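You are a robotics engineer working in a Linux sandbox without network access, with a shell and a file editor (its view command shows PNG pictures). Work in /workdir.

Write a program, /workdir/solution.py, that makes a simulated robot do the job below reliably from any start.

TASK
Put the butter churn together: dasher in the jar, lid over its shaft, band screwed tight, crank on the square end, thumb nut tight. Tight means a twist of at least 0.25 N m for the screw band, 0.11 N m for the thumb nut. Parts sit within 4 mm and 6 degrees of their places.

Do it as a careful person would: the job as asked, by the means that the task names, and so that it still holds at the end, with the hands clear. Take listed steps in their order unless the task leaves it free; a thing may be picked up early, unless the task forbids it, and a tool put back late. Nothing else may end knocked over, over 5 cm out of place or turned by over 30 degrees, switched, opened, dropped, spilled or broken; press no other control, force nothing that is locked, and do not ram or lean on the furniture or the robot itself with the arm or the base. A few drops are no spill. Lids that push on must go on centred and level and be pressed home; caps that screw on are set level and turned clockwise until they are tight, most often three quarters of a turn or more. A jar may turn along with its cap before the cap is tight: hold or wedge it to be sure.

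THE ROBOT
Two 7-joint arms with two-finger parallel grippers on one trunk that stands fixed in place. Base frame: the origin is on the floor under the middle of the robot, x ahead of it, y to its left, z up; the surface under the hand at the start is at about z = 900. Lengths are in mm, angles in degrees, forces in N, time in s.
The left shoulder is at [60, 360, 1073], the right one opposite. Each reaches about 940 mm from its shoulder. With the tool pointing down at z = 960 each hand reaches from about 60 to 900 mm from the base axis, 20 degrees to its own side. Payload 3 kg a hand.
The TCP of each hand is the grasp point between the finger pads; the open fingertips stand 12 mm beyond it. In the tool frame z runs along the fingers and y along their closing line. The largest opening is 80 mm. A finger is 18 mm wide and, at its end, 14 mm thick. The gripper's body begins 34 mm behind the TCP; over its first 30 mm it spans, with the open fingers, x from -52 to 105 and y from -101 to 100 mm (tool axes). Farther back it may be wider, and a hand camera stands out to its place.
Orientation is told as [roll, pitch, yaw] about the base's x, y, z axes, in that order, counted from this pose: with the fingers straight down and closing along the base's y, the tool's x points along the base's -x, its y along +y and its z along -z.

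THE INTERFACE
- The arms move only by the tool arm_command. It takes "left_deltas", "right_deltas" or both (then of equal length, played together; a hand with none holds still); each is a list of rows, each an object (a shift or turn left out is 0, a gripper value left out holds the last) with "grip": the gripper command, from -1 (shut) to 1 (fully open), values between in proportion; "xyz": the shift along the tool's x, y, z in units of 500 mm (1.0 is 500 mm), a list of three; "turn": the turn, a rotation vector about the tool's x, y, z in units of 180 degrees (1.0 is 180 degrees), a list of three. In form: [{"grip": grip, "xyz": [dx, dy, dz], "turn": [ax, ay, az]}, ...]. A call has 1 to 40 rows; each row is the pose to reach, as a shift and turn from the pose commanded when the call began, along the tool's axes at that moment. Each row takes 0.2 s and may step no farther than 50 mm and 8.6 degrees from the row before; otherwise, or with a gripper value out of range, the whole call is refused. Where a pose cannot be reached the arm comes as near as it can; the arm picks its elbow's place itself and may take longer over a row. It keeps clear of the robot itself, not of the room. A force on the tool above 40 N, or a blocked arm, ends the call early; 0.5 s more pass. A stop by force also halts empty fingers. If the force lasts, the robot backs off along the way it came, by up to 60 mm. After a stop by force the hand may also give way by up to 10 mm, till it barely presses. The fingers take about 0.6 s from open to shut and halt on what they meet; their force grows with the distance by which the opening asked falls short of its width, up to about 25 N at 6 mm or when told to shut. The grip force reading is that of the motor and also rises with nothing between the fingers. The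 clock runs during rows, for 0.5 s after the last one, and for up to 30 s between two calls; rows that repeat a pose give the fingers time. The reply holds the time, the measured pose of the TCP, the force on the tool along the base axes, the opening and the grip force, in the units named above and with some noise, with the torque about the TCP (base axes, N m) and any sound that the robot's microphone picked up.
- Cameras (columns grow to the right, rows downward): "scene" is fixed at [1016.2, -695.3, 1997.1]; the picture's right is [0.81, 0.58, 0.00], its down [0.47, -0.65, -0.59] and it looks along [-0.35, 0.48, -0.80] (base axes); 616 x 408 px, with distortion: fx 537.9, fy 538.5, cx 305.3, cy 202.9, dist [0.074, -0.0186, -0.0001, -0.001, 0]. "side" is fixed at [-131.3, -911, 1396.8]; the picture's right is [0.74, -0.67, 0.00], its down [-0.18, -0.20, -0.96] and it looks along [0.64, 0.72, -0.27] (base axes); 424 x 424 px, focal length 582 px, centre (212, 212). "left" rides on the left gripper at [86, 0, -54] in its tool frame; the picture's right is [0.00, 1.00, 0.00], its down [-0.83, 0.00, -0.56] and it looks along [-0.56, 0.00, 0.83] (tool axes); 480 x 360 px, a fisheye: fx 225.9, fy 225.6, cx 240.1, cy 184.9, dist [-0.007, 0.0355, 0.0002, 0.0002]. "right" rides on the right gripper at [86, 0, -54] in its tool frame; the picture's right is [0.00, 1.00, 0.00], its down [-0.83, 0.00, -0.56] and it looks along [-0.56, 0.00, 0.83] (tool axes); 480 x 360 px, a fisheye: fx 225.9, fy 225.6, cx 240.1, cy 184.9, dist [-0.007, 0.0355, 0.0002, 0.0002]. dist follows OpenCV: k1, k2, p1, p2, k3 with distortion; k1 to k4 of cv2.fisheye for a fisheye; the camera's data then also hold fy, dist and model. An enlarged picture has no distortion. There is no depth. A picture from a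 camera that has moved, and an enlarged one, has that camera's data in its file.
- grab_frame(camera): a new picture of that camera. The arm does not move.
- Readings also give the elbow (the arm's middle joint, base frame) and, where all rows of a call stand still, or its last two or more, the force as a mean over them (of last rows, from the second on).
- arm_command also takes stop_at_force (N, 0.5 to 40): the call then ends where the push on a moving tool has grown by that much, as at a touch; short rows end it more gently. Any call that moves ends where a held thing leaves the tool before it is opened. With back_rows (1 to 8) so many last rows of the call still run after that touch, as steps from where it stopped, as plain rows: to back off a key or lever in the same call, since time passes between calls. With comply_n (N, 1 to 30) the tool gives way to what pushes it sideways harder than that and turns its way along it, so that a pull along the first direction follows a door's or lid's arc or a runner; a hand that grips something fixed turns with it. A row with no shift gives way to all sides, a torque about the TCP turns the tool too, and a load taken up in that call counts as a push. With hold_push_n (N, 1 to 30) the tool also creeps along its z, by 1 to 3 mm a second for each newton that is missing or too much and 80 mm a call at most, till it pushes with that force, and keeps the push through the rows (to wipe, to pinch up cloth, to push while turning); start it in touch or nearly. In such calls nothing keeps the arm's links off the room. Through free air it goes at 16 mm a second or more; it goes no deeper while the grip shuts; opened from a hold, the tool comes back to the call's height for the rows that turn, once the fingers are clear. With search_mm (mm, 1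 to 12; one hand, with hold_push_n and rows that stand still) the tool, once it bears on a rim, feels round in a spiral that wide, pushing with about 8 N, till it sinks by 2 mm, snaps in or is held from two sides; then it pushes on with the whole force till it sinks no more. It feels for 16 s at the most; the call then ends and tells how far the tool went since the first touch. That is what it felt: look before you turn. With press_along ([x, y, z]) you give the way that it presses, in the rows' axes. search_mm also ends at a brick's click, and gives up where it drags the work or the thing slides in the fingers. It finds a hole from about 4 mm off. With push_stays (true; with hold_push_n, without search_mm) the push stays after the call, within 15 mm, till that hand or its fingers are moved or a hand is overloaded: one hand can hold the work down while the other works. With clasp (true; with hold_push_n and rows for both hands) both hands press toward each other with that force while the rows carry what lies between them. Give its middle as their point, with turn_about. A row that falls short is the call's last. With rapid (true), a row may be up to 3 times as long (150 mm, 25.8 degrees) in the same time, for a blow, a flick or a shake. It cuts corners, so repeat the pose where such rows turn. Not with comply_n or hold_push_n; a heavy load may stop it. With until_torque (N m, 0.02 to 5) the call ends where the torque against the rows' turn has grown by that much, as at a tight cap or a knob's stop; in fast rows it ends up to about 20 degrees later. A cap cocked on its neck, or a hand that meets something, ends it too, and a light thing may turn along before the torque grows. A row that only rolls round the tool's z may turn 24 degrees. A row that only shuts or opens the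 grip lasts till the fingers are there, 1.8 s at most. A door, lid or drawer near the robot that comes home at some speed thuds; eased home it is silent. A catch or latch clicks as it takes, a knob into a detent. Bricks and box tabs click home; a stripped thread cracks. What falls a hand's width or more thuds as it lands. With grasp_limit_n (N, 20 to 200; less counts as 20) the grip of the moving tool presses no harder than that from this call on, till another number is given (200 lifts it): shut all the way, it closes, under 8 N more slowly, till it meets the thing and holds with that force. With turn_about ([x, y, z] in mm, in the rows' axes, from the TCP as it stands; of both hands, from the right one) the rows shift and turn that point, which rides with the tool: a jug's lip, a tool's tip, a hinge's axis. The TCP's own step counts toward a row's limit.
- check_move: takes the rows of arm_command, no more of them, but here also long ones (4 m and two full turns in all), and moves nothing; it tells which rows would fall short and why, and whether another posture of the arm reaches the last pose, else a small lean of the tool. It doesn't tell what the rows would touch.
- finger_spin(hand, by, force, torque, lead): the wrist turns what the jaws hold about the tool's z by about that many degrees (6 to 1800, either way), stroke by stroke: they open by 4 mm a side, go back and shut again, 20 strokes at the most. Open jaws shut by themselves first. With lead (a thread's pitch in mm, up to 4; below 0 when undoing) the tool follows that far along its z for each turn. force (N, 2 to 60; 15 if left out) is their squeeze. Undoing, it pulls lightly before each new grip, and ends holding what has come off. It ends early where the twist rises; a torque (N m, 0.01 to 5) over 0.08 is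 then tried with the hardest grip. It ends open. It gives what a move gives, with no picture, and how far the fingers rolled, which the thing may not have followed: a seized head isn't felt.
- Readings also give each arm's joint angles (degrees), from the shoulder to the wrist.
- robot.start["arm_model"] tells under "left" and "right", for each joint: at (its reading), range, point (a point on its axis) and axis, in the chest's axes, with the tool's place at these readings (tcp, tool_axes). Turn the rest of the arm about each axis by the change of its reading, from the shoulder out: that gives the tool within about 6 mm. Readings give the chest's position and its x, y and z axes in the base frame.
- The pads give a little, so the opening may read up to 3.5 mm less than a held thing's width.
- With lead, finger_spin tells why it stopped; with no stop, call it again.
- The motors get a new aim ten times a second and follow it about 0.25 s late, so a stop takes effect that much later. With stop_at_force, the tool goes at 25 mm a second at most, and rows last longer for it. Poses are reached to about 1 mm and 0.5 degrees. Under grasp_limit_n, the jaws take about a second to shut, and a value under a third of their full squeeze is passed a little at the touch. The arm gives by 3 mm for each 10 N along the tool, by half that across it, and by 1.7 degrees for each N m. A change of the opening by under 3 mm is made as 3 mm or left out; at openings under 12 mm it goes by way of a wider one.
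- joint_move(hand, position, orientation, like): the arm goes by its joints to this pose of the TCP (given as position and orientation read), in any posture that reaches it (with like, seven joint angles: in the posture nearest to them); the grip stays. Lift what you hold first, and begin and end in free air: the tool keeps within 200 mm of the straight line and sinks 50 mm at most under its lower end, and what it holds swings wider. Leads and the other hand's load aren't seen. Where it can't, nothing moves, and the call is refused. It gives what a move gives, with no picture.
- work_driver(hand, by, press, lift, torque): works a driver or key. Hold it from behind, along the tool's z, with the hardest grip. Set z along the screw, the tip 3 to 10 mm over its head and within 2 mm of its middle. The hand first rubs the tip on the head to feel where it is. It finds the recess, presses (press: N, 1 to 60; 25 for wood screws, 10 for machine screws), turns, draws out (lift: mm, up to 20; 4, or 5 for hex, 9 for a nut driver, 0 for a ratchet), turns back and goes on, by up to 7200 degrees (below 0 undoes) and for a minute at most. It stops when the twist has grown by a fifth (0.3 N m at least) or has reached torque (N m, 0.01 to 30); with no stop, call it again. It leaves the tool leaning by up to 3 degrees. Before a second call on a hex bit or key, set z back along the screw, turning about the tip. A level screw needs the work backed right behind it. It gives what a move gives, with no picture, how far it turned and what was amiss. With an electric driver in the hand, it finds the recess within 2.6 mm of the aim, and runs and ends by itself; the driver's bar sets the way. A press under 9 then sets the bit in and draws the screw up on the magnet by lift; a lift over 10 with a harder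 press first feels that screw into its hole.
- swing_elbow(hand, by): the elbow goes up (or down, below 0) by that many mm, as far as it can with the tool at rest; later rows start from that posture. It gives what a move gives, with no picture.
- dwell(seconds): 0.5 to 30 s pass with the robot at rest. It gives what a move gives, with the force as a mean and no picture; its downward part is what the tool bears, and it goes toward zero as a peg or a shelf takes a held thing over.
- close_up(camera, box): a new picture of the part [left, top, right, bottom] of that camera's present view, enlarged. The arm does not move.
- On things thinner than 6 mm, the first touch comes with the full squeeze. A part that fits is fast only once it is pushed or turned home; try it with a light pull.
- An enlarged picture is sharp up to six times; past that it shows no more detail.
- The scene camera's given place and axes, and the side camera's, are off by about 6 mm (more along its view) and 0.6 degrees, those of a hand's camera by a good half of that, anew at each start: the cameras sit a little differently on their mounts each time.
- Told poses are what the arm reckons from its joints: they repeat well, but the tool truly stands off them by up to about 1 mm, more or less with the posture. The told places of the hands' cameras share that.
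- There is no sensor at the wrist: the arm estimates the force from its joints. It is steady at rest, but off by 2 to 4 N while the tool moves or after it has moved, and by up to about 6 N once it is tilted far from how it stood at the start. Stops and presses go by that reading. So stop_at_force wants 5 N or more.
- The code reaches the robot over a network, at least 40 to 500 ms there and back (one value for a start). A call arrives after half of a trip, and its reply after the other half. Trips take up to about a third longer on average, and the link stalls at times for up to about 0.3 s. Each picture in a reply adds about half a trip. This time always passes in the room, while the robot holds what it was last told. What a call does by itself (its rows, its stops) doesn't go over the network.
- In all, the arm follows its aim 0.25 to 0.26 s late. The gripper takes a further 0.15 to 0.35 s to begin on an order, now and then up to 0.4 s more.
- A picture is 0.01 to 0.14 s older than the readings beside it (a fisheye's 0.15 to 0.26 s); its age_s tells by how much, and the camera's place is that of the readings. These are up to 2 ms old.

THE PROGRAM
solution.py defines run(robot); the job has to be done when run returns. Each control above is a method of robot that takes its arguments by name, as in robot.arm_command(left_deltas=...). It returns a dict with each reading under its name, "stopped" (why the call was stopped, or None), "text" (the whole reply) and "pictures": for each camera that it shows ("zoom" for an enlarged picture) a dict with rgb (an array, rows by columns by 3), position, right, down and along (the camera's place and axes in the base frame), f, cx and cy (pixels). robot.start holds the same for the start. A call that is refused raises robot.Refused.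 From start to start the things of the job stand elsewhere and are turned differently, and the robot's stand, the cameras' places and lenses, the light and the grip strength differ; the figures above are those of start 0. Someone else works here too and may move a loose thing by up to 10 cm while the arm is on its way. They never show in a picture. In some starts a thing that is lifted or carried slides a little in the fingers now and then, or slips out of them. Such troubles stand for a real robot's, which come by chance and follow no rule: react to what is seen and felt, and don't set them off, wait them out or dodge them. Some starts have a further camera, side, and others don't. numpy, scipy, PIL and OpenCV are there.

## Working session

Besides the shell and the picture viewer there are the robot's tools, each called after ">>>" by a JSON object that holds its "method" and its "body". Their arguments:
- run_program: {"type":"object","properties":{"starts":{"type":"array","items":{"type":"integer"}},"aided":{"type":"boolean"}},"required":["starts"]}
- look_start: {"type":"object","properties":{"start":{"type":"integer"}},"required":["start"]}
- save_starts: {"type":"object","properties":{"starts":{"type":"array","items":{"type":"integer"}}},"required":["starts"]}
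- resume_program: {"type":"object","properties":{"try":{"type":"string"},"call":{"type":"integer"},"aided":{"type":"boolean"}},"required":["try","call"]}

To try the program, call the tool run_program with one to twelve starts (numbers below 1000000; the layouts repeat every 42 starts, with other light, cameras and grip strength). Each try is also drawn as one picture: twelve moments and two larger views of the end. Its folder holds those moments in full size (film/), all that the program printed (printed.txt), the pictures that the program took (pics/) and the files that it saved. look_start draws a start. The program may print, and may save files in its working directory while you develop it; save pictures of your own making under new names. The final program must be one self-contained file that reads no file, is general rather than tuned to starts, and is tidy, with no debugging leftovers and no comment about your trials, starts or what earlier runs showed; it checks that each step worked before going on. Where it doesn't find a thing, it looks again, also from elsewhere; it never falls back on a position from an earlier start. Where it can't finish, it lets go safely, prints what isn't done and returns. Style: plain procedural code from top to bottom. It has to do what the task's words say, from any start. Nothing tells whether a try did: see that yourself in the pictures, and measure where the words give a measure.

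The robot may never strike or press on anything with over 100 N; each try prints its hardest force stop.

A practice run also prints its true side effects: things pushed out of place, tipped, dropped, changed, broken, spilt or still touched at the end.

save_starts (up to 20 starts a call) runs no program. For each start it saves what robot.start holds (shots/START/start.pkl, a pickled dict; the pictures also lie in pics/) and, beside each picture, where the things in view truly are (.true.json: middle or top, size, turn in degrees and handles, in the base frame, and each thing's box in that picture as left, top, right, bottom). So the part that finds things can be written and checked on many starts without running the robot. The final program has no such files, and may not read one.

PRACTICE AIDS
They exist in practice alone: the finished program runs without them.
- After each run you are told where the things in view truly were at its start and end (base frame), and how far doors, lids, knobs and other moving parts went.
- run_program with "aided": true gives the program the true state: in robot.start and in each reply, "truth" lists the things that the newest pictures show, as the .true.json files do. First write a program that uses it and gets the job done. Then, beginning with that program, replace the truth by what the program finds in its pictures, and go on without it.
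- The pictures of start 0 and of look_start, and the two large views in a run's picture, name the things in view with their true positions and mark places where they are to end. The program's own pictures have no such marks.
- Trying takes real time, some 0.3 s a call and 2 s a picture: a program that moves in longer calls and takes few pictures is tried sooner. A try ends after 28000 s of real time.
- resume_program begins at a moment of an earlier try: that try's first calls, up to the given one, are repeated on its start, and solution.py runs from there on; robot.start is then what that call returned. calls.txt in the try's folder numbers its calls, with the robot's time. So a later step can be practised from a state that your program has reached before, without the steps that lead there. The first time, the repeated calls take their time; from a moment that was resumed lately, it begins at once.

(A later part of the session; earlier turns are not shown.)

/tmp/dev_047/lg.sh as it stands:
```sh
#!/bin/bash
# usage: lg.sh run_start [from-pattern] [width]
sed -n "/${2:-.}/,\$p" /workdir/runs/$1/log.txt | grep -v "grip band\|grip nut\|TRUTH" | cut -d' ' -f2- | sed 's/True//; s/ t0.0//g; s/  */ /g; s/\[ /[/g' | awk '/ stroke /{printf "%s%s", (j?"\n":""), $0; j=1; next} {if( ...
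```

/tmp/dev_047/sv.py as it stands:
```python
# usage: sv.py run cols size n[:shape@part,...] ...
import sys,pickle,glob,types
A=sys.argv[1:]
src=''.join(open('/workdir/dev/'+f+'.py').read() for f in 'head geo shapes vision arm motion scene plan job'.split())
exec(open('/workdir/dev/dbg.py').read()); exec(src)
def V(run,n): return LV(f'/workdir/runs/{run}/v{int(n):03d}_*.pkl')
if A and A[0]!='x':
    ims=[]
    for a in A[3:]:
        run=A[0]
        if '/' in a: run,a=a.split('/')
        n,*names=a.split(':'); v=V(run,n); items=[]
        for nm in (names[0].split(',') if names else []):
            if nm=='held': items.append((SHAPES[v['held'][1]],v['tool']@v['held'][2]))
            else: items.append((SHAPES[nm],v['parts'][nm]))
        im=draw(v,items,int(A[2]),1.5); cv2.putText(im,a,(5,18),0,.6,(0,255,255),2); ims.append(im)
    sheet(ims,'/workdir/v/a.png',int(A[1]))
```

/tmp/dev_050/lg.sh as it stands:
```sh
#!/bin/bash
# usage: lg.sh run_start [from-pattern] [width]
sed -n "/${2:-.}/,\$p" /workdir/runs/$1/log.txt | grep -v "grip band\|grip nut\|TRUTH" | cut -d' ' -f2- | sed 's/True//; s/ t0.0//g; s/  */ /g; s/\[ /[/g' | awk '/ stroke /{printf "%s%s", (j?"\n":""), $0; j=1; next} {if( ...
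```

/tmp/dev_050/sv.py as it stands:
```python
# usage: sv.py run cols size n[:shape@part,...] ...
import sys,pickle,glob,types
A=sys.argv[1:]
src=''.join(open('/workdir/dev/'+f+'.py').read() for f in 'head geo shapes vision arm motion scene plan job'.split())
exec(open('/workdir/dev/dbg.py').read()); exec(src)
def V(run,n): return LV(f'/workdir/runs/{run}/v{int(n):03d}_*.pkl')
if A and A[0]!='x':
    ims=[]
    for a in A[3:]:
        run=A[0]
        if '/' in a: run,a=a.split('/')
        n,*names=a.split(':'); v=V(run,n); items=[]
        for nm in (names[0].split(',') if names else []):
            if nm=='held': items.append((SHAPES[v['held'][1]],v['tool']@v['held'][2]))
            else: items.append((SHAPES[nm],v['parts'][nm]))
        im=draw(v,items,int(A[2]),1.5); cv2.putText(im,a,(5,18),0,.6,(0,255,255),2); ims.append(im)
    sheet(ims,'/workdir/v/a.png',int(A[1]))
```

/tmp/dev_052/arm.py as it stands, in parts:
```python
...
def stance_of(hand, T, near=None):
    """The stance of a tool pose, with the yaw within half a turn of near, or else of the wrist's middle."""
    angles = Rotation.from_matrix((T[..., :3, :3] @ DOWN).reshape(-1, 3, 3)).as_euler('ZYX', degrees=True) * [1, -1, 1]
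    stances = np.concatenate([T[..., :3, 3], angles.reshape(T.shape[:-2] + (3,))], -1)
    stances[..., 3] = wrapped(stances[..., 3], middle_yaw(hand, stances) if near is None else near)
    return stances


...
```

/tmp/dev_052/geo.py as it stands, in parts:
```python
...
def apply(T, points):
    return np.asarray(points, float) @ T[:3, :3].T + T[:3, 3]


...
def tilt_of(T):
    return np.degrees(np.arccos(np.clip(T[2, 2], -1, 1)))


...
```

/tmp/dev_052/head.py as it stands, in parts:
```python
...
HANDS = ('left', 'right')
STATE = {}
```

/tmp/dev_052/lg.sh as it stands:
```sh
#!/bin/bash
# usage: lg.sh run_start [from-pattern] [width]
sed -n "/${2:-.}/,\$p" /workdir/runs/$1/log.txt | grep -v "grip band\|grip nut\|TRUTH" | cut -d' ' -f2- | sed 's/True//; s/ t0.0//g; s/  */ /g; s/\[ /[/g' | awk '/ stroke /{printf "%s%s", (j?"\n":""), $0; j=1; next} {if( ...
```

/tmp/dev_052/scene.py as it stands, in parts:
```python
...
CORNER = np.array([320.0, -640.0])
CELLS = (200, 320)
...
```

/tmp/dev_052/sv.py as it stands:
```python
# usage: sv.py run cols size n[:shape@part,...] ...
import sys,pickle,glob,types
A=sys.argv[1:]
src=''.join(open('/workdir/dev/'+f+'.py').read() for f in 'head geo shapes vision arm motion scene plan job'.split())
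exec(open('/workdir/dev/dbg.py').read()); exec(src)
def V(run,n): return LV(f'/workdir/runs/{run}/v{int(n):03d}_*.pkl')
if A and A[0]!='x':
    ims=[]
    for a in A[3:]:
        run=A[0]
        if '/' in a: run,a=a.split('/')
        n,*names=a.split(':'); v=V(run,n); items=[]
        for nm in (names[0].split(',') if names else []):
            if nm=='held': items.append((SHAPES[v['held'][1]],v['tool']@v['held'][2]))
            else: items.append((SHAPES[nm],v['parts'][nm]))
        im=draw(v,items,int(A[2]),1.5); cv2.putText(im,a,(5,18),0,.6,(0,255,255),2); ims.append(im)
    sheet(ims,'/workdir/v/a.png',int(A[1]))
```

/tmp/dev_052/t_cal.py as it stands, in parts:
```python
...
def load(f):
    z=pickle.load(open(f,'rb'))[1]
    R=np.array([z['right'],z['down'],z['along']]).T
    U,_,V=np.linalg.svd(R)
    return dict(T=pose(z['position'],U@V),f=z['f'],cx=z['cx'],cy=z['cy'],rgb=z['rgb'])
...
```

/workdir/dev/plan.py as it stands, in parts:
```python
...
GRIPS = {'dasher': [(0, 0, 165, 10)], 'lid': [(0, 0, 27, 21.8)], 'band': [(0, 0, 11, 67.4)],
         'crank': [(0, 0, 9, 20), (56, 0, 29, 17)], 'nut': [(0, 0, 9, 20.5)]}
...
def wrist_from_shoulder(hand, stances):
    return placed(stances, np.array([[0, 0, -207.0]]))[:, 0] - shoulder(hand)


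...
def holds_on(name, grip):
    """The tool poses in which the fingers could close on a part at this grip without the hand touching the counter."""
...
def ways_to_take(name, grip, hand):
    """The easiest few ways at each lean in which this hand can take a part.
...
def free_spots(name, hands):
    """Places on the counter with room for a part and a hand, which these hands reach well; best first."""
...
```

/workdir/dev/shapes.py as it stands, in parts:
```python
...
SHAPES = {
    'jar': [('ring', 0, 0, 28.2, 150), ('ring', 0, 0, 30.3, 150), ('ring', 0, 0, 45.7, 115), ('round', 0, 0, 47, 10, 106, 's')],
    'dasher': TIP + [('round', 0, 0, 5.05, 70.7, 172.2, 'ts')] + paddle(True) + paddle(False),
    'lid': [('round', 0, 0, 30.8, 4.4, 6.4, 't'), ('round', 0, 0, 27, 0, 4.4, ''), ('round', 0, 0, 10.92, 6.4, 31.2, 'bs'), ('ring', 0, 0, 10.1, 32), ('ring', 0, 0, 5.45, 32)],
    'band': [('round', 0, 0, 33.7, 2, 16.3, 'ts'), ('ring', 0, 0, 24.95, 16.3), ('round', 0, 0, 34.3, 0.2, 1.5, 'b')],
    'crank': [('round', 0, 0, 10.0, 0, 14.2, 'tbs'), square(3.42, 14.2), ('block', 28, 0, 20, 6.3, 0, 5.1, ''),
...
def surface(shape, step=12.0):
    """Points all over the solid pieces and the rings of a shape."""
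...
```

>>> {"method": "run_program", "body": {"starts": [58,103,63,66,69,71,84,85,86,87,88,90], "aided": true}}

```text
start 58: the program ran to its end; ended at 842 s after 444 calls; force stops 0; side effects: none; picture: runs/053_start58/film.png
truly, at the start (base frame, mm): churn jar middle [719.0, -54.0, 975.0], turned 45.0 degrees; wooden dasher middle [580.0, -92.0, 999.0], turned 149.0 degrees; churn lid middle [733.0, 202.0, 916.0], turned 108.0 degrees; crank middle [639.0, -187.0, 921.0], turned -9.0 degrees; screw band middle [632.0, 105.0, 908.0], turned -120.0 degrees; thumb nut middle [737.0, -266.0, 907.0], turned 127.0 degrees
truly, at the end (base frame, mm): churn jar middle [724.0, -56.0, 975.0], turned -119.0 degrees; wooden dasher middle [724.0, -54.0, 1006.0], turned -11.0 degrees; churn lid middle [724.0, -55.0, 1061.0], turned -45.0 degrees; crank middle [730.0, -27.0, 1101.0], turned 77.0 degrees; screw band middle [724.0, -56.0, 1046.0], turned -6.0 degrees; thumb nut middle [724.0, -54.0, 1101.0], turned 20.0 degrees
truly, parts that move: top drawer slides from 0 (shut) to 465 (open) mm: 0 at the start, 0 to 0 on the way, 0 at the end; second drawer slides from 0 (shut) to 465 (open) mm: 0 at the start, 0 to 0 on the way, 0 at the end
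841 c444 v129 TRUTH jar[724, -56, 975]y-119t0 dasher[724, -54, 1006]y-11t0 lid[724, -55, 1061]y-45t0 band[724, -56, 1046]y-6t0 crank[730, -27, 1101]y77t0 nut[724, -54, 1101]y20t0
The churn is put together; the band and the nut are tight.

start 103: the program ran to its end; ended at 1247 s after 635 calls; force stops 0; side effects: none; picture: runs/053_start103/film.png
truly, at the start (base frame, mm): churn jar middle [573.0, 4.0, 975.0], turned -18.0 degrees; wooden dasher middle [595.0, 117.0, 999.0], turned 162.0 degrees; churn lid middle [596.0, -183.0, 916.0], turned -10.0 degrees; crank middle [711.0, -228.0, 921.0], turned 91.0 degrees; screw band middle [684.0, -73.0, 908.0], turned 176.0 degrees; thumb nut middle [732.0, 13.0, 907.0], turned 14.0 degrees; mesh strainer middle [820.0, -341.0, 1018.0], turned -38.0 degrees; mixing bowl middle [861.0, -374.0, 974.0], turned -90.0 degrees; salt shaker middle [816.0, -494.0, 935.0], turned -90.0 degrees; measuring cup middle [870.0, 140.0, 926.0], turned -15.0 degrees
truly, at the end (base frame, mm): churn jar middle [583.0, 2.0, 975.0], turned -50.0 degrees; wooden dasher middle [583.0, 1.0, 1006.0], turned -105.0 degrees; churn lid middle [583.0, 2.0, 1061.0], turned -28.0 degrees; crank middle [573.0, -24.0, 1101.0], turned -111.0 degrees; screw band middle [583.0, 2.0, 1046.0], turned 63.0 degrees; thumb nut middle [582.0, 2.0, 1101.0], turned -66.0 degrees
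truly, parts that move: top drawer slides from 0 (shut) to 465 (open) mm: 0 at the start, 0 to 0 on the way, 0 at the end
Setback: the band is not where it was.
171 c93 v42 TRUTH jar[573, 4, 975]y-18t0 dasher[572, 4, 1006]y155t0 lid[572, 4, 1061]y4t0 band[628, -87, 908]y167t0 crank[711, -228, 921]y91t0 nut[732, 13, 907]y14t0
Setback: the crank is not where it was.
497 c254 v90 TRUTH jar[581, 2, 975]y-47t0 dasher[579, 0, 1006]y116t1 lid[580, 1, 1061]y-25t0 band[581, 2, 1046]y66t0 crank[711, -228, 921]y91t0 nut[732, 13, 907]y14t0
Setback: the left hand did not get there (stopped in row 1 (left hand): the held thing left the tool; the commanded pose is now the measured one).
642 c326 v115 TRUTH jar[581, 2, 975]y-47t0 dasher[579, 0, 1006]y116t1 lid[580, 1, 1061]y-25t0 band[581, 2, 1046]y66t0 crank[703, 189, 909]y162t90 nut[732, 13, 907]y14t0
1247 c635 v198 TRUTH jar[583, 2, 975]y-50t0 dasher[583, 1, 1006]y-105t1 lid[583, 2, 1061]y-28t0 band[583, 2, 1046]y63t0 crank[573, -24, 1101]y-111t1 nut[582, 2, 1101]y-66t1
The churn is put together; the band and the nut are tight.

start 63: the program ran to its end; ended at 1028 s after 573 calls; force stops 0; side effects: none; picture: runs/053_start63/film.png
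truly, at the start (base frame, mm): churn jar middle [609.0, 13.0, 975.0], turned 71.0 degrees; wooden dasher middle [739.0, -18.0, 999.0], turned -112.0 degrees; churn lid middle [562.0, 141.0, 916.0], turned 104.0 degrees; crank middle [711.0, -126.0, 921.0], turned -1.0 degrees; screw band middle [603.0, -175.0, 908.0], turned -28.0 degrees; thumb nut middle [688.0, 119.0, 907.0], turned 109.0 degrees; mesh strainer middle [820.0, -291.0, 1018.0], turned -38.0 degrees; mixing bowl middle [861.0, -324.0, 974.0], turned -90.0 degrees
truly, at the end (base frame, mm): churn jar middle [608.0, 23.0, 975.0], turned -75.0 degrees; wooden dasher middle [607.0, 23.0, 1006.0], turned -164.0 degrees; churn lid middle [608.0, 23.0, 1061.0], turned -44.0 degrees; crank middle [599.0, 49.0, 1101.0], turned 106.0 degrees; screw band middle [608.0, 23.0, 1046.0], turned 91.0 degrees; thumb nut middle [607.0, 23.0, 1101.0], turned 61.0 degrees
truly, parts that move: top drawer slides from 0 (shut) to 465 (open) mm: 0 at the start, 0 to 0 on the way, 0 at the end
Setback: the nut does not run down.
857 c467 v140 TRUTH jar[608, 23, 975]y-75t0 dasher[608, 23, 1006]y-6t0 lid[608, 23, 1061]y-44t0 band[608, 23, 1046]y91t0 crank[605, -3, 1101]y-97t0 nut[608, 23, 1101]y-15t0
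1027 c573 v164 TRUTH jar[608, 23, 975]y-75t0 dasher[607, 23, 1006]y-164t0 lid[608, 23, 1061]y-44t0 band[608, 23, 1046]y91t0 crank[599, 49, 1101]y106t0 nut[607, 23, 1101]y61t0
The churn is put together; the band and the nut are tight.

start 66: the program ran to its end; ended at 983 s after 472 calls; force stops 0; side effects: none; picture: runs/053_start66/film.png
truly, at the start (base frame, mm): churn jar middle [583.0, 160.0, 975.0], turned 12.0 degrees; wooden dasher middle [677.0, 325.0, 999.0], turned -154.0 degrees; churn lid middle [691.0, 158.0, 916.0], turned -170.0 degrees; crank middle [636.0, -4.0, 921.0], turned 5.0 degrees; screw band middle [620.0, -93.0, 908.0], turned -146.0 degrees; thumb nut middle [621.0, 58.0, 907.0], turned 59.0 degrees; mesh strainer middle [820.0, -241.0, 1018.0], turned -38.0 degrees; mixing bowl middle [861.0, -274.0, 974.0], turned -90.0 degrees
truly, at the end (base frame, mm): churn jar middle [581.0, 173.0, 975.0], turned -19.0 degrees; wooden dasher middle [582.0, 173.0, 1006.0], turned 72.0 degrees; churn lid middle [582.0, 173.0, 1061.0], turned 153.0 degrees; crank middle [572.0, 148.0, 1101.0], turned -112.0 degrees; screw band middle [581.0, 173.0, 1046.0], turned 126.0 degrees; thumb nut middle [582.0, 173.0, 1101.0], turned -157.0 degrees
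truly, parts that move: slow cooker dial turns from 0 (shut) to 180 (open) degrees: 0 at the start, 0 to 0 on the way, 0 at the end; top drawer slides from 0 (shut) to 465 (open) mm: 0 at the start, 0 to 0 on the way, 0 at the end
Setback: the left hand did not get there (stopped in row 4 (left hand): the held thing left the tool; the commanded pose is now the measured one).
127 c74 v33 TRUTH jar[583, 160, 975]y12t0 dasher[584, 161, 1006]y-166t0 lid[691, 160, 916]y-168t0 band[620, -93, 908]y-146t0 crank[636, -4, 921]y5t0 nut[621, 58, 907]y59t0
982 c472 v144 TRUTH jar[581, 173, 975]y-19t0 dasher[582, 173, 1006]y72t0 lid[582, 173, 1061]y153t0 band[581, 173, 1046]y126t0 crank[572, 148, 1101]y-112t0 nut[582, 173, 1101]y-157t0
The churn is put together; the band and the nut are tight.

start 69: the program ran to its end; ended at 764 s after 420 calls; force stops 0; side effects: none; picture: runs/053_start69/film.png
truly, at the start (base frame, mm): churn jar middle [711.0, 1.0, 975.0], turned -67.0 degrees; wooden dasher middle [688.0, 238.0, 999.0], turned -8.0 degrees; churn lid middle [676.0, 152.0, 916.0], turned 57.0 degrees; crank middle [692.0, -145.0, 921.0], turned 39.0 degrees; screw band middle [663.0, -328.0, 908.0], turned -165.0 degrees; thumb nut middle [603.0, -200.0, 907.0], turned -112.0 degrees; mesh strainer middle [870.0, -291.0, 1018.0], turned -38.0 degrees
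truly, at the end (base frame, mm): churn jar middle [707.0, -1.0, 975.0], turned 120.0 degrees; wooden dasher middle [707.0, -2.0, 1006.0], turned 171.0 degrees; churn lid middle [708.0, 0.0, 1061.0], turned -120.0 degrees; crank middle [713.0, 27.0, 1101.0], turned 78.0 degrees; screw band middle [707.0, -1.0, 1046.0], turned -72.0 degrees; thumb nut middle [708.0, 0.0, 1101.0], turned 168.0 degrees
truly, parts that move: top drawer slides from 0 (shut) to 465 (open) mm: 0 at the start, 0 to 0 on the way, 0 at the end; second drawer slides from 0 (shut) to 465 (open) mm: 0 at the start, 0 to 0 on the way, 0 at the end; slow cooker dial turns from 0 (shut) to 180 (open) degrees: 0 at the start, 0 to 0 on the way, 0 at the end; left pantry cupboard door turns from 0 (shut) to 108 (open) degrees: 0 at the start, 0 to 0 on the way, 0 at the end
764 c420 v124 TRUTH jar[707, -1, 975]y120t0 dasher[707, -2, 1006]y171t1 lid[708, 0, 1061]y-120t0 band[707, -1, 1046]y-72t0 crank[713, 27, 1101]y78t1 nut[708, 0, 1101]y168t1
The churn is put together; the band and the nut are tight.

start 71: the program ran to its end; ended at 896 s after 450 calls; force stops 0; side effects: none; picture: runs/053_start71/film.png
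truly, at the start (base frame, mm): churn jar middle [695.0, 54.0, 975.0], turned 3.0 degrees; wooden dasher middle [687.0, 306.0, 999.0], turned 53.0 degrees; churn lid middle [663.0, 166.0, 916.0], turned 54.0 degrees; crank middle [728.0, -64.0, 921.0], turned -149.0 degrees; screw band middle [639.0, -98.0, 908.0], turned -179.0 degrees; thumb nut middle [745.0, -161.0, 907.0], turned 142.0 degrees
truly, at the end (base frame, mm): churn jar middle [692.0, 66.0, 975.0], turned -160.0 degrees; wooden dasher middle [692.0, 66.0, 1006.0], turned -109.0 degrees; churn lid middle [692.0, 66.0, 1061.0], turned -104.0 degrees; crank middle [682.0, 41.0, 1101.0], turned -112.0 degrees; screw band middle [692.0, 66.0, 1046.0], turned -72.0 degrees; thumb nut middle [692.0, 66.0, 1101.0], turned -22.0 degrees
truly, parts that move: slow cooker dial turns from 0 (shut) to 180 (open) degrees: 0 at the start, 0 to 0 on the way, 0 at the end; top drawer slides from 0 (shut) to 465 (open) mm: 0 at the start, 0 to 0 on the way, 0 at the end; second drawer slides from 0 (shut) to 465 (open) mm: 0 at the start, 0 to 0 on the way, 0 at the end
895 c450 v127 TRUTH jar[692, 66, 975]y-160t0 dasher[692, 66, 1006]y-109t0 lid[692, 66, 1061]y-104t0 band[692, 66, 1046]y-72t0 crank[682, 41, 1101]y-112t0 nut[692, 66, 1101]y-22t0
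The churn is put together; the band and the nut are tight.

start 84: the program ran to its end; ended at 951 s after 482 calls; force stops 0; side effects: none; picture: runs/053_start84/film.png
truly, at the start (base frame, mm): churn jar middle [662.0, -11.0, 975.0], turned -11.0 degrees; wooden dasher middle [790.0, -9.0, 999.0], turned 105.0 degrees; churn lid middle [673.0, 147.0, 916.0], turned -155.0 degrees; crank middle [711.0, -212.0, 921.0], turned -76.0 degrees; screw band middle [714.0, -316.0, 908.0], turned 101.0 degrees; thumb nut middle [770.0, -102.0, 907.0], turned -138.0 degrees; mesh strainer middle [920.0, -341.0, 1018.0], turned -38.0 degrees; mixing bowl middle [961.0, -374.0, 974.0], turned -90.0 degrees
truly, at the end (base frame, mm): churn jar middle [653.0, -18.0, 975.0], turned -55.0 degrees; wooden dasher middle [652.0, -17.0, 1006.0], turned -160.0 degrees; churn lid middle [652.0, -17.0, 1061.0], turned 177.0 degrees; crank middle [644.0, 9.0, 1101.0], turned 108.0 degrees; screw band middle [653.0, -18.0, 1046.0], turned -24.0 degrees; thumb nut middle [652.0, -17.0, 1101.0], turned -120.0 degrees
truly, parts that move: top drawer slides from 0 (shut) to 465 (open) mm: 0 at the start, 0 to 0 on the way, 0 at the end
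Setback: the right hand did not get there (stopped in row 4 (right hand): the held thing left the tool; the commanded pose is now the measured one).
70 c45 v21 TRUTH jar[662, -11, 975]y-11t0 dasher[788, -8, 999]y102t0 lid[673, 147, 916]y-155t0 band[714, -316, 908]y101t0 crank[711, -212, 921]y-76t0 nut[770, -102, 907]y-138t0
950 c482 v142 TRUTH jar[653, -18, 975]y-55t0 dasher[652, -17, 1006]y-160t0 lid[652, -17, 1061]y177t0 band[653, -18, 1046]y-24t0 crank[644, 9, 1101]y108t0 nut[652, -17, 1101]y-120t0
The churn is put together; the band and the nut are tight.

start 85: the program ran to its end; ended at 956 s after 453 calls; force stops 0; side effects: none; picture: runs/053_start85/film.png
truly, at the start (base frame, mm): churn jar middle [688.0, -37.0, 975.0], turned -37.0 degrees; wooden dasher middle [779.0, 82.0, 999.0], turned -76.0 degrees; churn lid middle [689.0, 125.0, 916.0], turned -8.0 degrees; crank middle [809.0, -8.0, 921.0], turned 76.0 degrees; screw band middle [757.0, -218.0, 908.0], turned 145.0 degrees; thumb nut middle [706.0, -318.0, 907.0], turned -170.0 degrees; mesh strainer middle [920.0, -391.0, 1018.0], turned -38.0 degrees
truly, at the end (base frame, mm): churn jar middle [695.0, -33.0, 975.0], turned 168.0 degrees; wooden dasher middle [695.0, -33.0, 1006.0], turned -159.0 degrees; churn lid middle [696.0, -33.0, 1061.0], turned 159.0 degrees; crank middle [687.0, -7.0, 1101.0], turned 107.0 degrees; screw band middle [695.0, -33.0, 1046.0], turned -108.0 degrees; thumb nut middle [695.0, -33.0, 1101.0], turned 148.0 degrees
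truly, parts that move: top drawer slides from 0 (shut) to 465 (open) mm: 0 at the start, 0 to 0 on the way, 0 at the end; second drawer slides from 0 (shut) to 465 (open) mm: 0 at the start, 0 to 0 on the way, 0 at the end
955 c453 v127 TRUTH jar[695, -33, 975]y168t0 dasher[695, -33, 1006]y-159t0 lid[696, -33, 1061]y159t0 band[695, -33, 1046]y-108t0 crank[687, -7, 1101]y107t0 nut[695, -33, 1101]y148t0
The churn is put together; the band and the nut are tight.

start 86: the program ran to its end; ended at 897 s after 557 calls; force stops 0; side effects: none; picture: runs/053_start86/film.png
truly, at the start (base frame, mm): churn jar middle [755.0, 25.0, 975.0], turned -86.0 degrees; wooden dasher middle [769.0, 181.0, 999.0], turned 115.0 degrees; churn lid middle [773.0, 282.0, 916.0], turned 91.0 degrees; crank middle [701.0, -130.0, 921.0], turned 80.0 degrees; screw band middle [796.0, -121.0, 908.0], turned -30.0 degrees; thumb nut middle [907.0, -127.0, 907.0], turned 124.0 degrees
truly, at the end (base frame, mm): churn jar middle [760.0, 14.0, 975.0], turned 160.0 degrees; wooden dasher middle [760.0, 13.0, 1006.0], turned -9.0 degrees; churn lid middle [760.0, 15.0, 1061.0], turned -14.0 degrees; crank middle [789.0, 11.0, 1099.0], turned -10.0 degrees; screw band middle [760.0, 14.0, 1046.0], turned 114.0 degrees; thumb nut middle [907.0, -127.0, 907.0], turned 124.0 degrees
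truly, parts that move: top drawer slides from 0 (shut) to 465 (open) mm: 0 at the start, 0 to 0 on the way, 0 at the end; second drawer slides from 0 (shut) to 465 (open) mm: 0 at the start, 0 to 0 on the way, 0 at the end
Setback: there is no clear way to take the nut.
464 c256 v80 TRUTH jar[760, 14, 975]y160t0 dasher[760, 13, 1006]y-9t1 lid[760, 15, 1061]y-14t0 band[760, 14, 1046]y114t0 crank[789, 11, 1099]y-10t7 nut[907, -127, 907]y124t0
Setback: there is no clear way to take the nut.
528 c299 v99 TRUTH jar[760, 14, 975]y160t0 dasher[760, 13, 1006]y-9t1 lid[760, 15, 1061]y-14t0 band[760, 14, 1046]y114t0 crank[789, 11, 1099]y-10t7 nut[907, -127, 907]y124t0
Setback: there is no clear way to take the nut.
589 c342 v118 TRUTH jar[760, 14, 975]y160t0 dasher[760, 13, 1006]y-9t1 lid[760, 15, 1061]y-14t0 band[760, 14, 1046]y114t0 crank[789, 11, 1099]y-10t7 nut[907, -127, 907]y124t0
Setback: there is no clear way to take the nut.
650 c385 v137 TRUTH jar[760, 14, 975]y160t0 dasher[760, 13, 1006]y-9t1 lid[760, 15, 1061]y-14t0 band[760, 14, 1046]y114t0 crank[789, 11, 1099]y-10t7 nut[907, -127, 907]y124t0
Setback: there is no clear way to take the nut.
711 c428 v156 TRUTH jar[760, 14, 975]y160t0 dasher[760, 13, 1006]y-9t1 lid[760, 15, 1061]y-14t0 band[760, 14, 1046]y114t0 crank[789, 11, 1099]y-10t7 nut[907, -127, 907]y124t0
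Setback: there is no clear way to take the nut.
775 c471 v175 TRUTH jar[760, 14, 975]y160t0 dasher[760, 13, 1006]y-9t1 lid[760, 15, 1061]y-14t0 band[760, 14, 1046]y114t0 crank[789, 11, 1099]y-10t7 nut[907, -127, 907]y124t0
Setback: there is no clear way to take the nut.
835 c514 v194 TRUTH jar[760, 14, 975]y160t0 dasher[760, 13, 1006]y-9t1 lid[760, 15, 1061]y-14t0 band[760, 14, 1046]y114t0 crank[789, 11, 1099]y-10t7 nut[907, -127, 907]y124t0
Setback: there is no clear way to take the nut.
896 c557 v213 TRUTH jar[760, 14, 975]y160t0 dasher[760, 13, 1006]y-9t1 lid[760, 15, 1061]y-14t0 band[760, 14, 1046]y114t0 crank[789, 11, 1099]y-10t7 nut[907, -127, 907]y124t0
Not done: the nut is not fitted.
Not done: the nut is not tight.

start 87: the program ran to its end; ended at 940 s after 412 calls; force stops 0; side effects: none; picture: runs/053_start87/film.png
truly, at the start (base frame, mm): churn jar middle [508.0, 197.0, 975.0], turned -30.0 degrees; wooden dasher middle [586.0, 72.0, 999.0], turned -49.0 degrees; churn lid middle [667.0, -127.0, 916.0], turned 69.0 degrees; crank middle [590.0, -37.0, 921.0], turned 38.0 degrees; screw band middle [541.0, -216.0, 908.0], turned -53.0 degrees; thumb nut middle [667.0, -13.0, 907.0], turned 59.0 degrees; mesh strainer middle [770.0, -341.0, 1018.0], turned -38.0 degrees; mixing bowl middle [811.0, -374.0, 974.0], turned -90.0 degrees; measuring cup middle [820.0, 140.0, 926.0], turned -15.0 degrees; sponge middle [800.0, 310.0, 916.0]; salt shaker middle [766.0, -494.0, 935.0], turned -90.0 degrees
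truly, at the end (base frame, mm): churn jar middle [506.0, 205.0, 975.0], turned -64.0 degrees; wooden dasher middle [506.0, 205.0, 1006.0], turned 158.0 degrees; churn lid middle [507.0, 205.0, 1061.0], turned 30.0 degrees; crank middle [496.0, 180.0, 1101.0], turned -112.0 degrees; screw band middle [506.0, 205.0, 1046.0], turned -90.0 degrees; thumb nut middle [506.0, 205.0, 1101.0], turned -68.0 degrees
truly, parts that move: top drawer slides from 0 (shut) to 465 (open) mm: 0 at the start, 0 to 0 on the way, 0 at the end; second drawer slides from 0 (shut) to 465 (open) mm: 0 at the start, 0 to 0 on the way, 0 at the end
939 c412 v122 TRUTH jar[506, 205, 975]y-64t0 dasher[506, 205, 1006]y158t0 lid[507, 205, 1061]y30t0 band[506, 205, 1046]y-90t0 crank[496, 180, 1101]y-112t0 nut[506, 205, 1101]y-68t0
The churn is put together; the band and the nut are tight.

start 88: the program ran to its end; ended at 850 s after 466 calls; force stops 0; side effects: none; picture: runs/053_start88/film.png
truly, at the start (base frame, mm): churn jar middle [733.0, -99.0, 975.0], turned 131.0 degrees; wooden dasher middle [651.0, 134.0, 999.0], turned -163.0 degrees; churn lid middle [652.0, 39.0, 916.0], turned -64.0 degrees; crank middle [793.0, 65.0, 921.0], turned 71.0 degrees; screw band middle [611.0, -108.0, 908.0], turned 90.0 degrees; thumb nut middle [658.0, -260.0, 907.0], turned 61.0 degrees; mesh strainer middle [870.0, -391.0, 1018.0], turned -38.0 degrees; mixing bowl middle [911.0, -424.0, 974.0], turned -90.0 degrees
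truly, at the end (base frame, mm): churn jar middle [736.0, -106.0, 975.0], turned -27.0 degrees; wooden dasher middle [736.0, -106.0, 1006.0], turned -12.0 degrees; churn lid middle [736.0, -106.0, 1061.0], turned 135.0 degrees; crank middle [742.0, -79.0, 1101.0], turned 76.0 degrees; screw band middle [736.0, -106.0, 1046.0], turned -170.0 degrees; thumb nut middle [736.0, -105.0, 1101.0], turned -60.0 degrees
truly, parts that move: top drawer slides from 0 (shut) to 465 (open) mm: 0 at the start, 0 to 0 on the way, 0 at the end
850 c466 v129 TRUTH jar[736, -106, 975]y-27t0 dasher[736, -106, 1006]y-12t0 lid[736, -106, 1061]y135t0 band[736, -106, 1046]y-170t0 crank[742, -79, 1101]y76t0 nut[736, -105, 1101]y-60t0
The churn is put together; the band and the nut are tight.

start 90: the program ran to its end; ended at 861 s after 451 calls; force stops 0; side effects: none; picture: runs/053_start90/film.png
truly, at the start (base frame, mm): churn jar middle [669.0, -41.0, 975.0], turned -1.0 degrees; wooden dasher middle [644.0, 192.0, 999.0], turned -140.0 degrees; churn lid middle [577.0, 89.0, 916.0], turned 116.0 degrees; crank middle [565.0, -7.0, 921.0], turned -73.0 degrees; screw band middle [617.0, -189.0, 908.0], turned 7.0 degrees; thumb nut middle [578.0, -115.0, 907.0], turned -103.0 degrees; mesh strainer middle [820.0, -341.0, 1018.0], turned -38.0 degrees; mixing bowl middle [861.0, -374.0, 974.0], turned -90.0 degrees; salt shaker middle [816.0, -494.0, 935.0], turned -90.0 degrees
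truly, at the end (base frame, mm): churn jar middle [676.0, -42.0, 975.0], turned -150.0 degrees; wooden dasher middle [675.0, -43.0, 1006.0], turned -161.0 degrees; churn lid middle [675.0, -43.0, 1061.0], turned 18.0 degrees; crank middle [666.0, -18.0, 1101.0], turned 108.0 degrees; screw band middle [676.0, -42.0, 1046.0], turned 135.0 degrees; thumb nut middle [675.0, -43.0, 1101.0], turned -27.0 degrees
truly, parts that move: top drawer slides from 0 (shut) to 465 (open) mm: 0 at the start, 0 to 0 on the way, 0 at the end; second drawer slides from 0 (shut) to 465 (open) mm: 0 at the start, 0 to 0 on the way, 0 at the end
860 c451 v128 TRUTH jar[676, -42, 975]y-150t0 dasher[675, -43, 1006]y-161t0 lid[675, -43, 1061]y18t0 band[676, -42, 1046]y135t0 crank[666, -18, 1101]y108t0 nut[675, -43, 1101]y-27t0
The churn is put together; the band and the nut are tight.
```

```bash
cd /workdir/dev; cat > t52.py <<'E'
import sys; A0=sys.argv[1:]; sys.argv=['x','x']
exec(open('/workdir/dev/sv.py').read())
import time
def note(*a): pass
STATE.update(pickle.load(open('/workdir/runs/%s/state_%s.pkl'%(A0[0],A0[1]),'rb')))
print({k:(P[:3,3].round().tolist(),round(tilt_of(P))) for k,P in STATE['parts'].items()})
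c=STATE['clutter']; print(len(c)); 
im=np.zeros((CELLS[0]*4,CELLS[1]*4,3),np.uint8); im[cv2.resize(STATE['counter'].astype(np.uint8),None,fx=4,fy=4)>0]=40
for p in c[np.argsort(c[:,2])]: 
    u=(p[:2]-CORNER).astype(int); h=(p[2]-901)/224; cv2.rectangle(im,(u[1]-4,u[0]-4),(u[1]+4,u[0]+4),(int(255*h),int(255-255*h),100),-1)
for k,P in STATE['parts'].items():
    for p in apply(P,surface(SHAPES[k],6)): u=(p[:2]-CORNER).astype(int); cv2.circle(im,(int(u[1]),int(u[0])),1,(255,255,0),-1)
cv2.imwrite('/workdir/v/a.png',im[::-1,::-1])
name=A0[2]
for hand in HANDS:
    H=stance_of(hand,holds_on(name,GRIPS[name][0])); H=H[np.linalg.norm(wrist_from_shoulder(hand,H),axis=1)<812]; print(hand,len(H),H[:,3:5].round().tolist())
    w=ways_to_take(name,GRIPS[name][0],hand)
    for x in w: print(hand,round(x['cost']),x['hold'].round())
print(free_spots(name,HANDS)[:4])
E
python3 t52.py 053_start86 run_errand_crank nut; ./lg.sh 053_start63 "PLAN turn nut" 170 | grep -v -E "grip|open|follow" | head -70
```

```text
{'dasher': ([761.0, 15.0, 908.0], 0), 'lid': ([761.0, 15.0, 1046.0], 0), 'band': ([761.0, 15.0, 1038.0], 0), 'crank': ([761.0, 15.0, 1082.0], 4), 'nut': ([909.0, -128.0, 901.0], 0), 'jar': ([761.0, 15.0, 900.0], 0)}
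18134
left 0 []
right 44 [[0.0, 30.0], [10.0, 30.0], [20.0, 30.0], [30.0, 30.0], [40.0, 30.0], [50.0, 30.0], [60.0, 30.0], [140.0, -42.0], [140.0, -50.0], [150.0, -30.0], [150.0, -42.0], [150.0, -50.0], [160.0, -30.0], [160.0, -42.0], [160.0, -50.0], [170.0, -30.0], [170.0, -42.0], [170.0, -50.0], [180.0, -30.0], [180.0, -42.0], [180.0, -50.0], [190.0, -30.0], [190.0, -42.0], [190.0, -50.0], [200.0, -30.0], [200.0, -42.0], [200.0, -50.0], [210.0, -30.0], [210.0, -42.0], [210.0, -50.0], [220.0, -30.0], [220.0, -42.0], [220.0, -50.0], [230.0, -30.0], [230.0, -42.0], [230.0, -50.0], [240.0, -30.0], [240.0, -42.0], [240.0, -50.0], [-110.0, -42.0], [-110.0, -50.0], [-30.0, 30.0], [-20.0, 30.0], [-10.0, 30.0]]
right 141 [ 907. -128.  917.  190.  -42.    0.]
[array([ 728., -112.,  901.]), array([728., 200., 901.]), array([ 728., -184.,  901.]), array([ 728., -256.,  901.])]
c253 v86 PLAN turn nut left 0 -70.00 160 -110 75 23
c262 v90 pointer (605.4 21.1 1081.0 y12.8 t5.7) 0.86 {-1.2 -0.6 0.2 y1 t6}
c265 v90 stroke 160 [-0.5 0.06 0.03 -160.2 ] [-1.5 -0.6 1.3] 0.05 rel 281 crank 8 19.00 [0.3 -1.2 -1.3] o0.05 d0.00 | (606.0 21.1 1098.4 y-15.0) 0.82
c270 v92 pointer (605.6 21.1 1080.9 y8.2 t6.5) 0.87 {-0.3 -0.7 0.8 y0 t7}
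c273 v92 stroke 160 [-0.49 -0.33 -0.2 -160. ] [-1.1 -1. 0.1] 0.01 rel 122 crank 7 20.30 [1.4 -1.4 -0.1] o0.01 d0.00 | (607.0 20.5 1098.0 y-15.0) 0.79
c278 v94 pointer (606.1 20.9 1080.9 y8.2 t7.3) 0.88 {-0.6 -1.2 0.3 y0 t8}
c281 v94 stroke 160 [-0.02 -0.36 -0.31 -160.1 ] [-1.5 -1.7 -0.2] 0.10 rel 339 crank -7 19.00 [1.3 -0.4 0.1] o0.09 d0.01 | (606.2 20.8 1097.7 y-15.0) 0.83
c286 v96 pointer (605.8 21.4 1081.1 y-6.5 t6.6) 0.87 {-0.1 -1.2 -0.2 y1 t7}
c289 v96 stroke 160 [0.61 0.27 -0.13 -159.8 ] [-2.6 0. 1.9] 0.10 rel 184 crank -11 20.30 [-2.1 0.4 0. ] o0.03 d0.07 | (607.2 20.4 1097.6 y-15.0) 0.82
c294 v98 pointer (606.0 21.3 1081.0 y-11.0 t7.8) 0.82 {-0.9 -0.8 0.2 y0 t8}
c297 v98 stroke 160 [0.14 -0.2 0.2 -159.9 ] [-2.4 -0.5 0.6] 0.13 rel 36 crank -19 19.00 [-1.8 0. 0.2] o0.12 d0.01 | (606.9 20.7 1097.3 y-15.0) 0.83
c302 v100 pointer (606.3 21.4 1081.1 y-18.5 t6.9) 0.86 {-0.8 -1.2 0.7 y1 t7}
c305 v100 stroke 160 [-0.48 0.15 -0.03 -159.9 ] [-1.3 -0.1 3.5] 0.09 rel 244 crank -26 20.30 [-0.9 0.8 -1.9] o0.11 d-0.02 | (606.7 21.1 1096.8 y-15.0) 0.87
c310 v102 pointer (606.4 21.8 1081.0 y-25.6 t6.3) 0.83 {-0.2 -1.0 0.9 y0 t7}
c313 v102 stroke 160 [0.38 -0.07 -0.11 -160.1 ] [-2.6 -0.4 1.6] 0.02 rel 96 crank -34 19.00 [-2.2 -0.1 -0.8] o0.02 d0.00 | (607.0 21.7 1096.4 y-15.0) 0.80
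c318 v104 pointer (606.2 21.9 1080.9 y-33.4 t6.7) 0.83 {-1.3 -0.4 0.6 y1 t7}
c321 v104 stroke 160 [-0.32 -0.05 -0.27 -159.9 ] [-0.9 -1.1 0.5] -0.03 rel 297 crank -35 20.30 [-2.9 0.5 1.1] o-0.03 d0.00 | (606.9 21.3 1095.7 y-15.0) 0.79
c326 v106 pointer (606.1 21.8 1080.9 y-34.4 t6.6) 0.87 {-0.6 -0.9 0.6 y1 t7}
c329 v106 stroke 160 [0.11 -0.24 0.31 -159.7 ] [-1.9 -1.8 1.5] 0.05 rel 144 crank -37 19.00 [-2.2 -1.3 -1.3] o0.02 d0.03 | (607.1 21.3 1095.7 y-15.0) 0.83
c334 v108 pointer (606.4 21.8 1080.9 y-36.9 t6.6) 0.84 {-1.1 -0.9 0.7 y0 t7}
c337 v108 stroke 160 [-0.37 0.07 -0.19 -159.9 ] [-1.5 0.4 0.5] 0.04 rel 345 crank -39 20.20 [-1.5 -0.1 -1.6] o0.05 d-0.01 | (607.3 21.2 1094.9 y-15.0) 0.80
c342 v110 pointer (606.8 21.9 1080.9 y-38.4 t5.9) 0.85 {-0.3 -0.2 0.0 y1 t6}
c345 v110 stroke 160 [-0.55 0.18 0.18 -160. ] [-0.6 -1.3 1.5] 0.07 rel 191 crank -39 19.00 [-1.7 -1.1 -1. ] o0.19 d-0.12 | (607.2 21.1 1094.6 y-15.0) 0.79
c350 v112 pointer (606.8 22.0 1081.0 y-38.9 t4.4) 0.85 {-0.9 -1.1 0.8 y0 t4}
c353 v112 stroke 160 [-0.15 0.42 0.34 -160. ] [-2.3 0.3 1.1] 0.05 rel 33 crank -40 20.20 [-3. -2.3 -0.2] o0.06 d-0.01 | (607.2 21.8 1094.8 y-15.0) 0.81
c358 v114 pointer (606.9 22.5 1081.0 y-39.8 t2.9) 0.86 {-0.4 -0.5 0.7 y0 t3}
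c361 v114 stroke 160 [-0.02 -0.46 0.05 -160.1 ] [0.6 -1.1 0.9] 0.19 rel 236 crank -39 19.00 [-0.8 -3.3 -1.5] o0.20 d-0.01 | (607.5 21.5 1094.4 y-15.0) 0.87
c366 v116 pointer (607.0 22.3 1081.1 y-38.2 t1.7) 0.85 {-1.3 -0.0 1.3 y1 t1}
c369 v116 stroke 160 [-0.01 0.11 -0.11 -159.9 ] [-0.3 -1.2 0.3] 0.20 rel 89 crank -52 20.30 [1.1 -3.1 -0.7] o0.21 d-0.01 | (607.6 21.7 1094.4 y-15.0) 0.85
c374 v118 pointer (607.6 22.5 1081.0 y-51.2 t0.3) 0.87 {-0.4 0.2 1.1 y1 t0}
c377 v118 stroke 59 [-0.31 -0.41 -0.01 -58.8 ] [0.2 -0.6 2.5] 0.07 rel 83 crank -99 19.00 [-0.6 -4.5 -1.5] o0.08 d-0.01 | (607.7 21.8 1094.0 y-15.0) 0.82
c382 v120 pointer (607.1 23.8 1081.3 y-97.7 t1.6) 0.71 {-0.9 1.3 1.9 y1 t0}
c385 v120 stroke 12 [0.15 -0.76 -0.11 -12.1 ] [-0.2 -0.1 1.3] 0.06 rel 83 crank -99 19.00 [-0.9 -3.2 -1.7] o-0.03 d0.09 | (607.7 22.2 1094.1 y-15.0) 0.80
c390 v122 pointer (606.9 23.9 1081.5 y-97.1 t1.4) 0.69 {-1.7 1.3 1.9 y2 t0}
c393 v122 stroke 13 [0.09 0.13 -0.05 -12.8 ] [0.4 -2.7 0.4] 0.12 rel 83 crank -100 19.00 [-0.7 -3.4 -1.6] o0.14 d-0.02 | (607.5 22.4 1093.8 y-15.0) 0.79
c398 v124 pointer (606.8 24.2 1081.7 y-98.5 t1.0) 0.66 {-1.5 0.5 1.9 y1 t0}
c401 v124 stroke 11 [0.11 -0.44 0.22 -11.2 ] [-1. -2.9 0.9] 0.08 rel 83 crank -99 19.00 [-0.4 -2.7 -0.3] o0.08 d0.00 | (607.3 22.2 1093.6 y-15.0) 0.81
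c406 v126 pointer (607.5 23.3 1081.5 y-98.4 t0.4) 0.80 {-0.7 0.3 1.4 y1 t0}
c409 v126 stroke 12 [0.06 -0.25 -0.52 -11.8 ] [-0.8 -0.1 1.7] 0.05 rel 82 crank -97 19.00 [-1.1 -2.3 -0.5] o0.06 d-0.01 | (607.2 22.6 1094.0 y-15.0) 0.84
c414 v128 pointer (607.2 23.3 1081.7 y-98.7 t1.3) 0.72 {-1.8 0.9 2.3 y-2 t0}
c417 v128 stroke 11 [0.07 0.04 -0.23 -11.3 ] [-1.4 -2.5 0.9] -0.04 rel 82 crank -97 19.00 [-0.8 -2.7 -1. ] o-0.02 d-0.02 | (607.1 22.4 1093.9 y-15.0) 0.82
c422 v130 pointer (607.6 23.4 1081.4 y-96.6 t0.3) 0.76 {-0.7 0.4 1.3 y0 t0}
c425 v130 stroke 13 [0.17 -0.24 0.35 -13.4 ] [-2.1 -2.4 2.3] 0.20 rel 83 crank -100 19.00 [-0.4 -2.7 -1.6] o0.16 d0.04 | (607.4 22.7 1094.1 y-15.0) 0.81
c430 v132 pointer (606.8 23.9 1081.9 y-98.4 t0.7) 0.77 {-1.3 -0.2 1.6 y2 t0}
c433 v132 stroke 12 [-0.06 -0.03 -0.07 -11.6 ] [-1.3 -1.8 1.9] 0.09 rel 82 crank -97 19.00 [-0.9 -2.3 -1.2] o0.10 d-0.01 | (607.6 22.1 1093.7 y-15.0) 0.79
c438 v134 pointer (607.7 23.2 1081.7 y-96.5 t0.5) 0.78 {-0.6 0.1 1.6 y1 t0}
c441 v134 stroke 14 [-0.19 -0.36 0.19 -13.6 ] [-0.6 -3.2 0.9] -0.02 rel 82 crank -99 19.00 [-0.9 -2.5 -0.9] o0.02 d-0.04 | (607.5 22.2 1093.5 y-15.0) 0.81
c446 v136 pointer (607.3 23.4 1081.9 y-98.3 t0.6) 0.81 {-0.8 -0.6 1.7 y1 t0}
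c449 v136 stroke 12 [0.2 -0.62 0.28 -11.6 ] [-1.5 -2. 2.6] 0.13 rel 82 crank -98 19.00 [0.1 -2.4 -0.4] o0.14 d-0.01 | (607.8 22.2 1093.5 y-15.0) 0.78
c454 v138 pointer (607.8 23.4 1081.9 y-96.9 t0.7) 0.79 {-0.6 0.1 1.5 y1 t0}
c457 v138 stroke 13 [-0.56 -0.17 -0.29 -13.2 ] [0.5 -1.4 -0.3] 0.12 rel 82 crank -97 19.00 [1.3 -0.9 -1.1] o0.12 d0.00 | (607.2 22.4 1093.8 y-15.0) 0.78
c462 v140 pointer (606.5 24.2 1082.3 y-95.2 t0.8) 0.78 {-1.0 -0.2 1.9 y2 t0}
c462 v140 SETBACK the nut does not run down 
c497 v156 survey jar 608,22 0.44
c497 v156 CHECKPOINT recover_nut
c497 v156 PLAN turn nut right 0 140.00 160 110 75 23
c506 v160 pointer (609.1 24.0 1081.6 y-95.5 t1.2) 0.91 {1.0 -0.0 1.6 y1 t0}
c509 v160 stroke 160 [0.28 -0.24 -0.48 -160.2 ] [2.5 -2.8 1. ] 0.08 rel 80 crank 103 19.00 [0.5 -1.5 0.9] o0.09 d-0.01 | (608.2 23.2 1095.2 y-15.0) 0.81
c514 v162 pointer (607.8 22.8 1081.1 y103.4 t0.7) 0.78 {0.3 0.4 0.8 y0 t0}
c522 v162 stroke 45 [-0.06 -0.08 -0.21 -45. ] [0.3 1.4 -1. ] 0.00 rel 49 crank 105 19.00 [0.9 0.7 0.8] o-0.06 d0.06
c528 v162 stroke 45 [-0.26 0.02 0.19 -44.8 ] [0.1 -0.3 -1.7] 0.21 rel 6 crank 105 19.00 [2.3 0. 0. ] o0.11 d0.10
c534 v162 stroke 45 [0.14 -0.38 0.09 -45.1 ] [0.3 -2. -0.8] -0.01 rel 359 crank 110 19.00 [0.5 -0.4 1.2] o0.00 d-0.01
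c540 v162 stroke 45 [-0.36 0.22 0.19 -44.8 ] [-1.4 -3.5 0.6] 0.08 rel 322 crank 104 19.00 [2.4 0.4 1.4] o-0.05 d0.13
c546 v162 stroke 11 [0.14 -0.88 0.19 -10.8 ] [-3. -1.9 0.2] 0.12 rel 321 crank 104 20.00 [3.2 1.3 0.7] o-0.04 d0.16
c552 v162 stroke 11 [-0.86 0.42 -0.11 -10.4 ] [-2.9 0.4 2.1] 0.13 rel 314 crank 104 19.20 [4.5 0.7 2.1] o-0.05 d0.18
c558 v162 stroke 45 [0.14 -0.38 0.09 -45.1 ] [1.6 0.1 -2.2] -0.01 rel 314 crank 110 19.00 [0.2 1. 0.6] o-0.01 d0.00
c564 v162 stroke 11 [-0.36 -0.28 -0.01 -10.7 ] [-1.3 0. -1.2] 0.22 rel 314 crank 104 19.20 [4. 1.3 0.6] o-0.02 d0.24 | (607.9 23.0 1095.2 y-15.0) 0.84
c571 v164 pointer (607.7 22.5 1081.2 y106.3 t0.7) 0.72 {0.9 -0.5 1.2 y0 t0}
c572 v164 CHECKPOINT tighten_nut_
```

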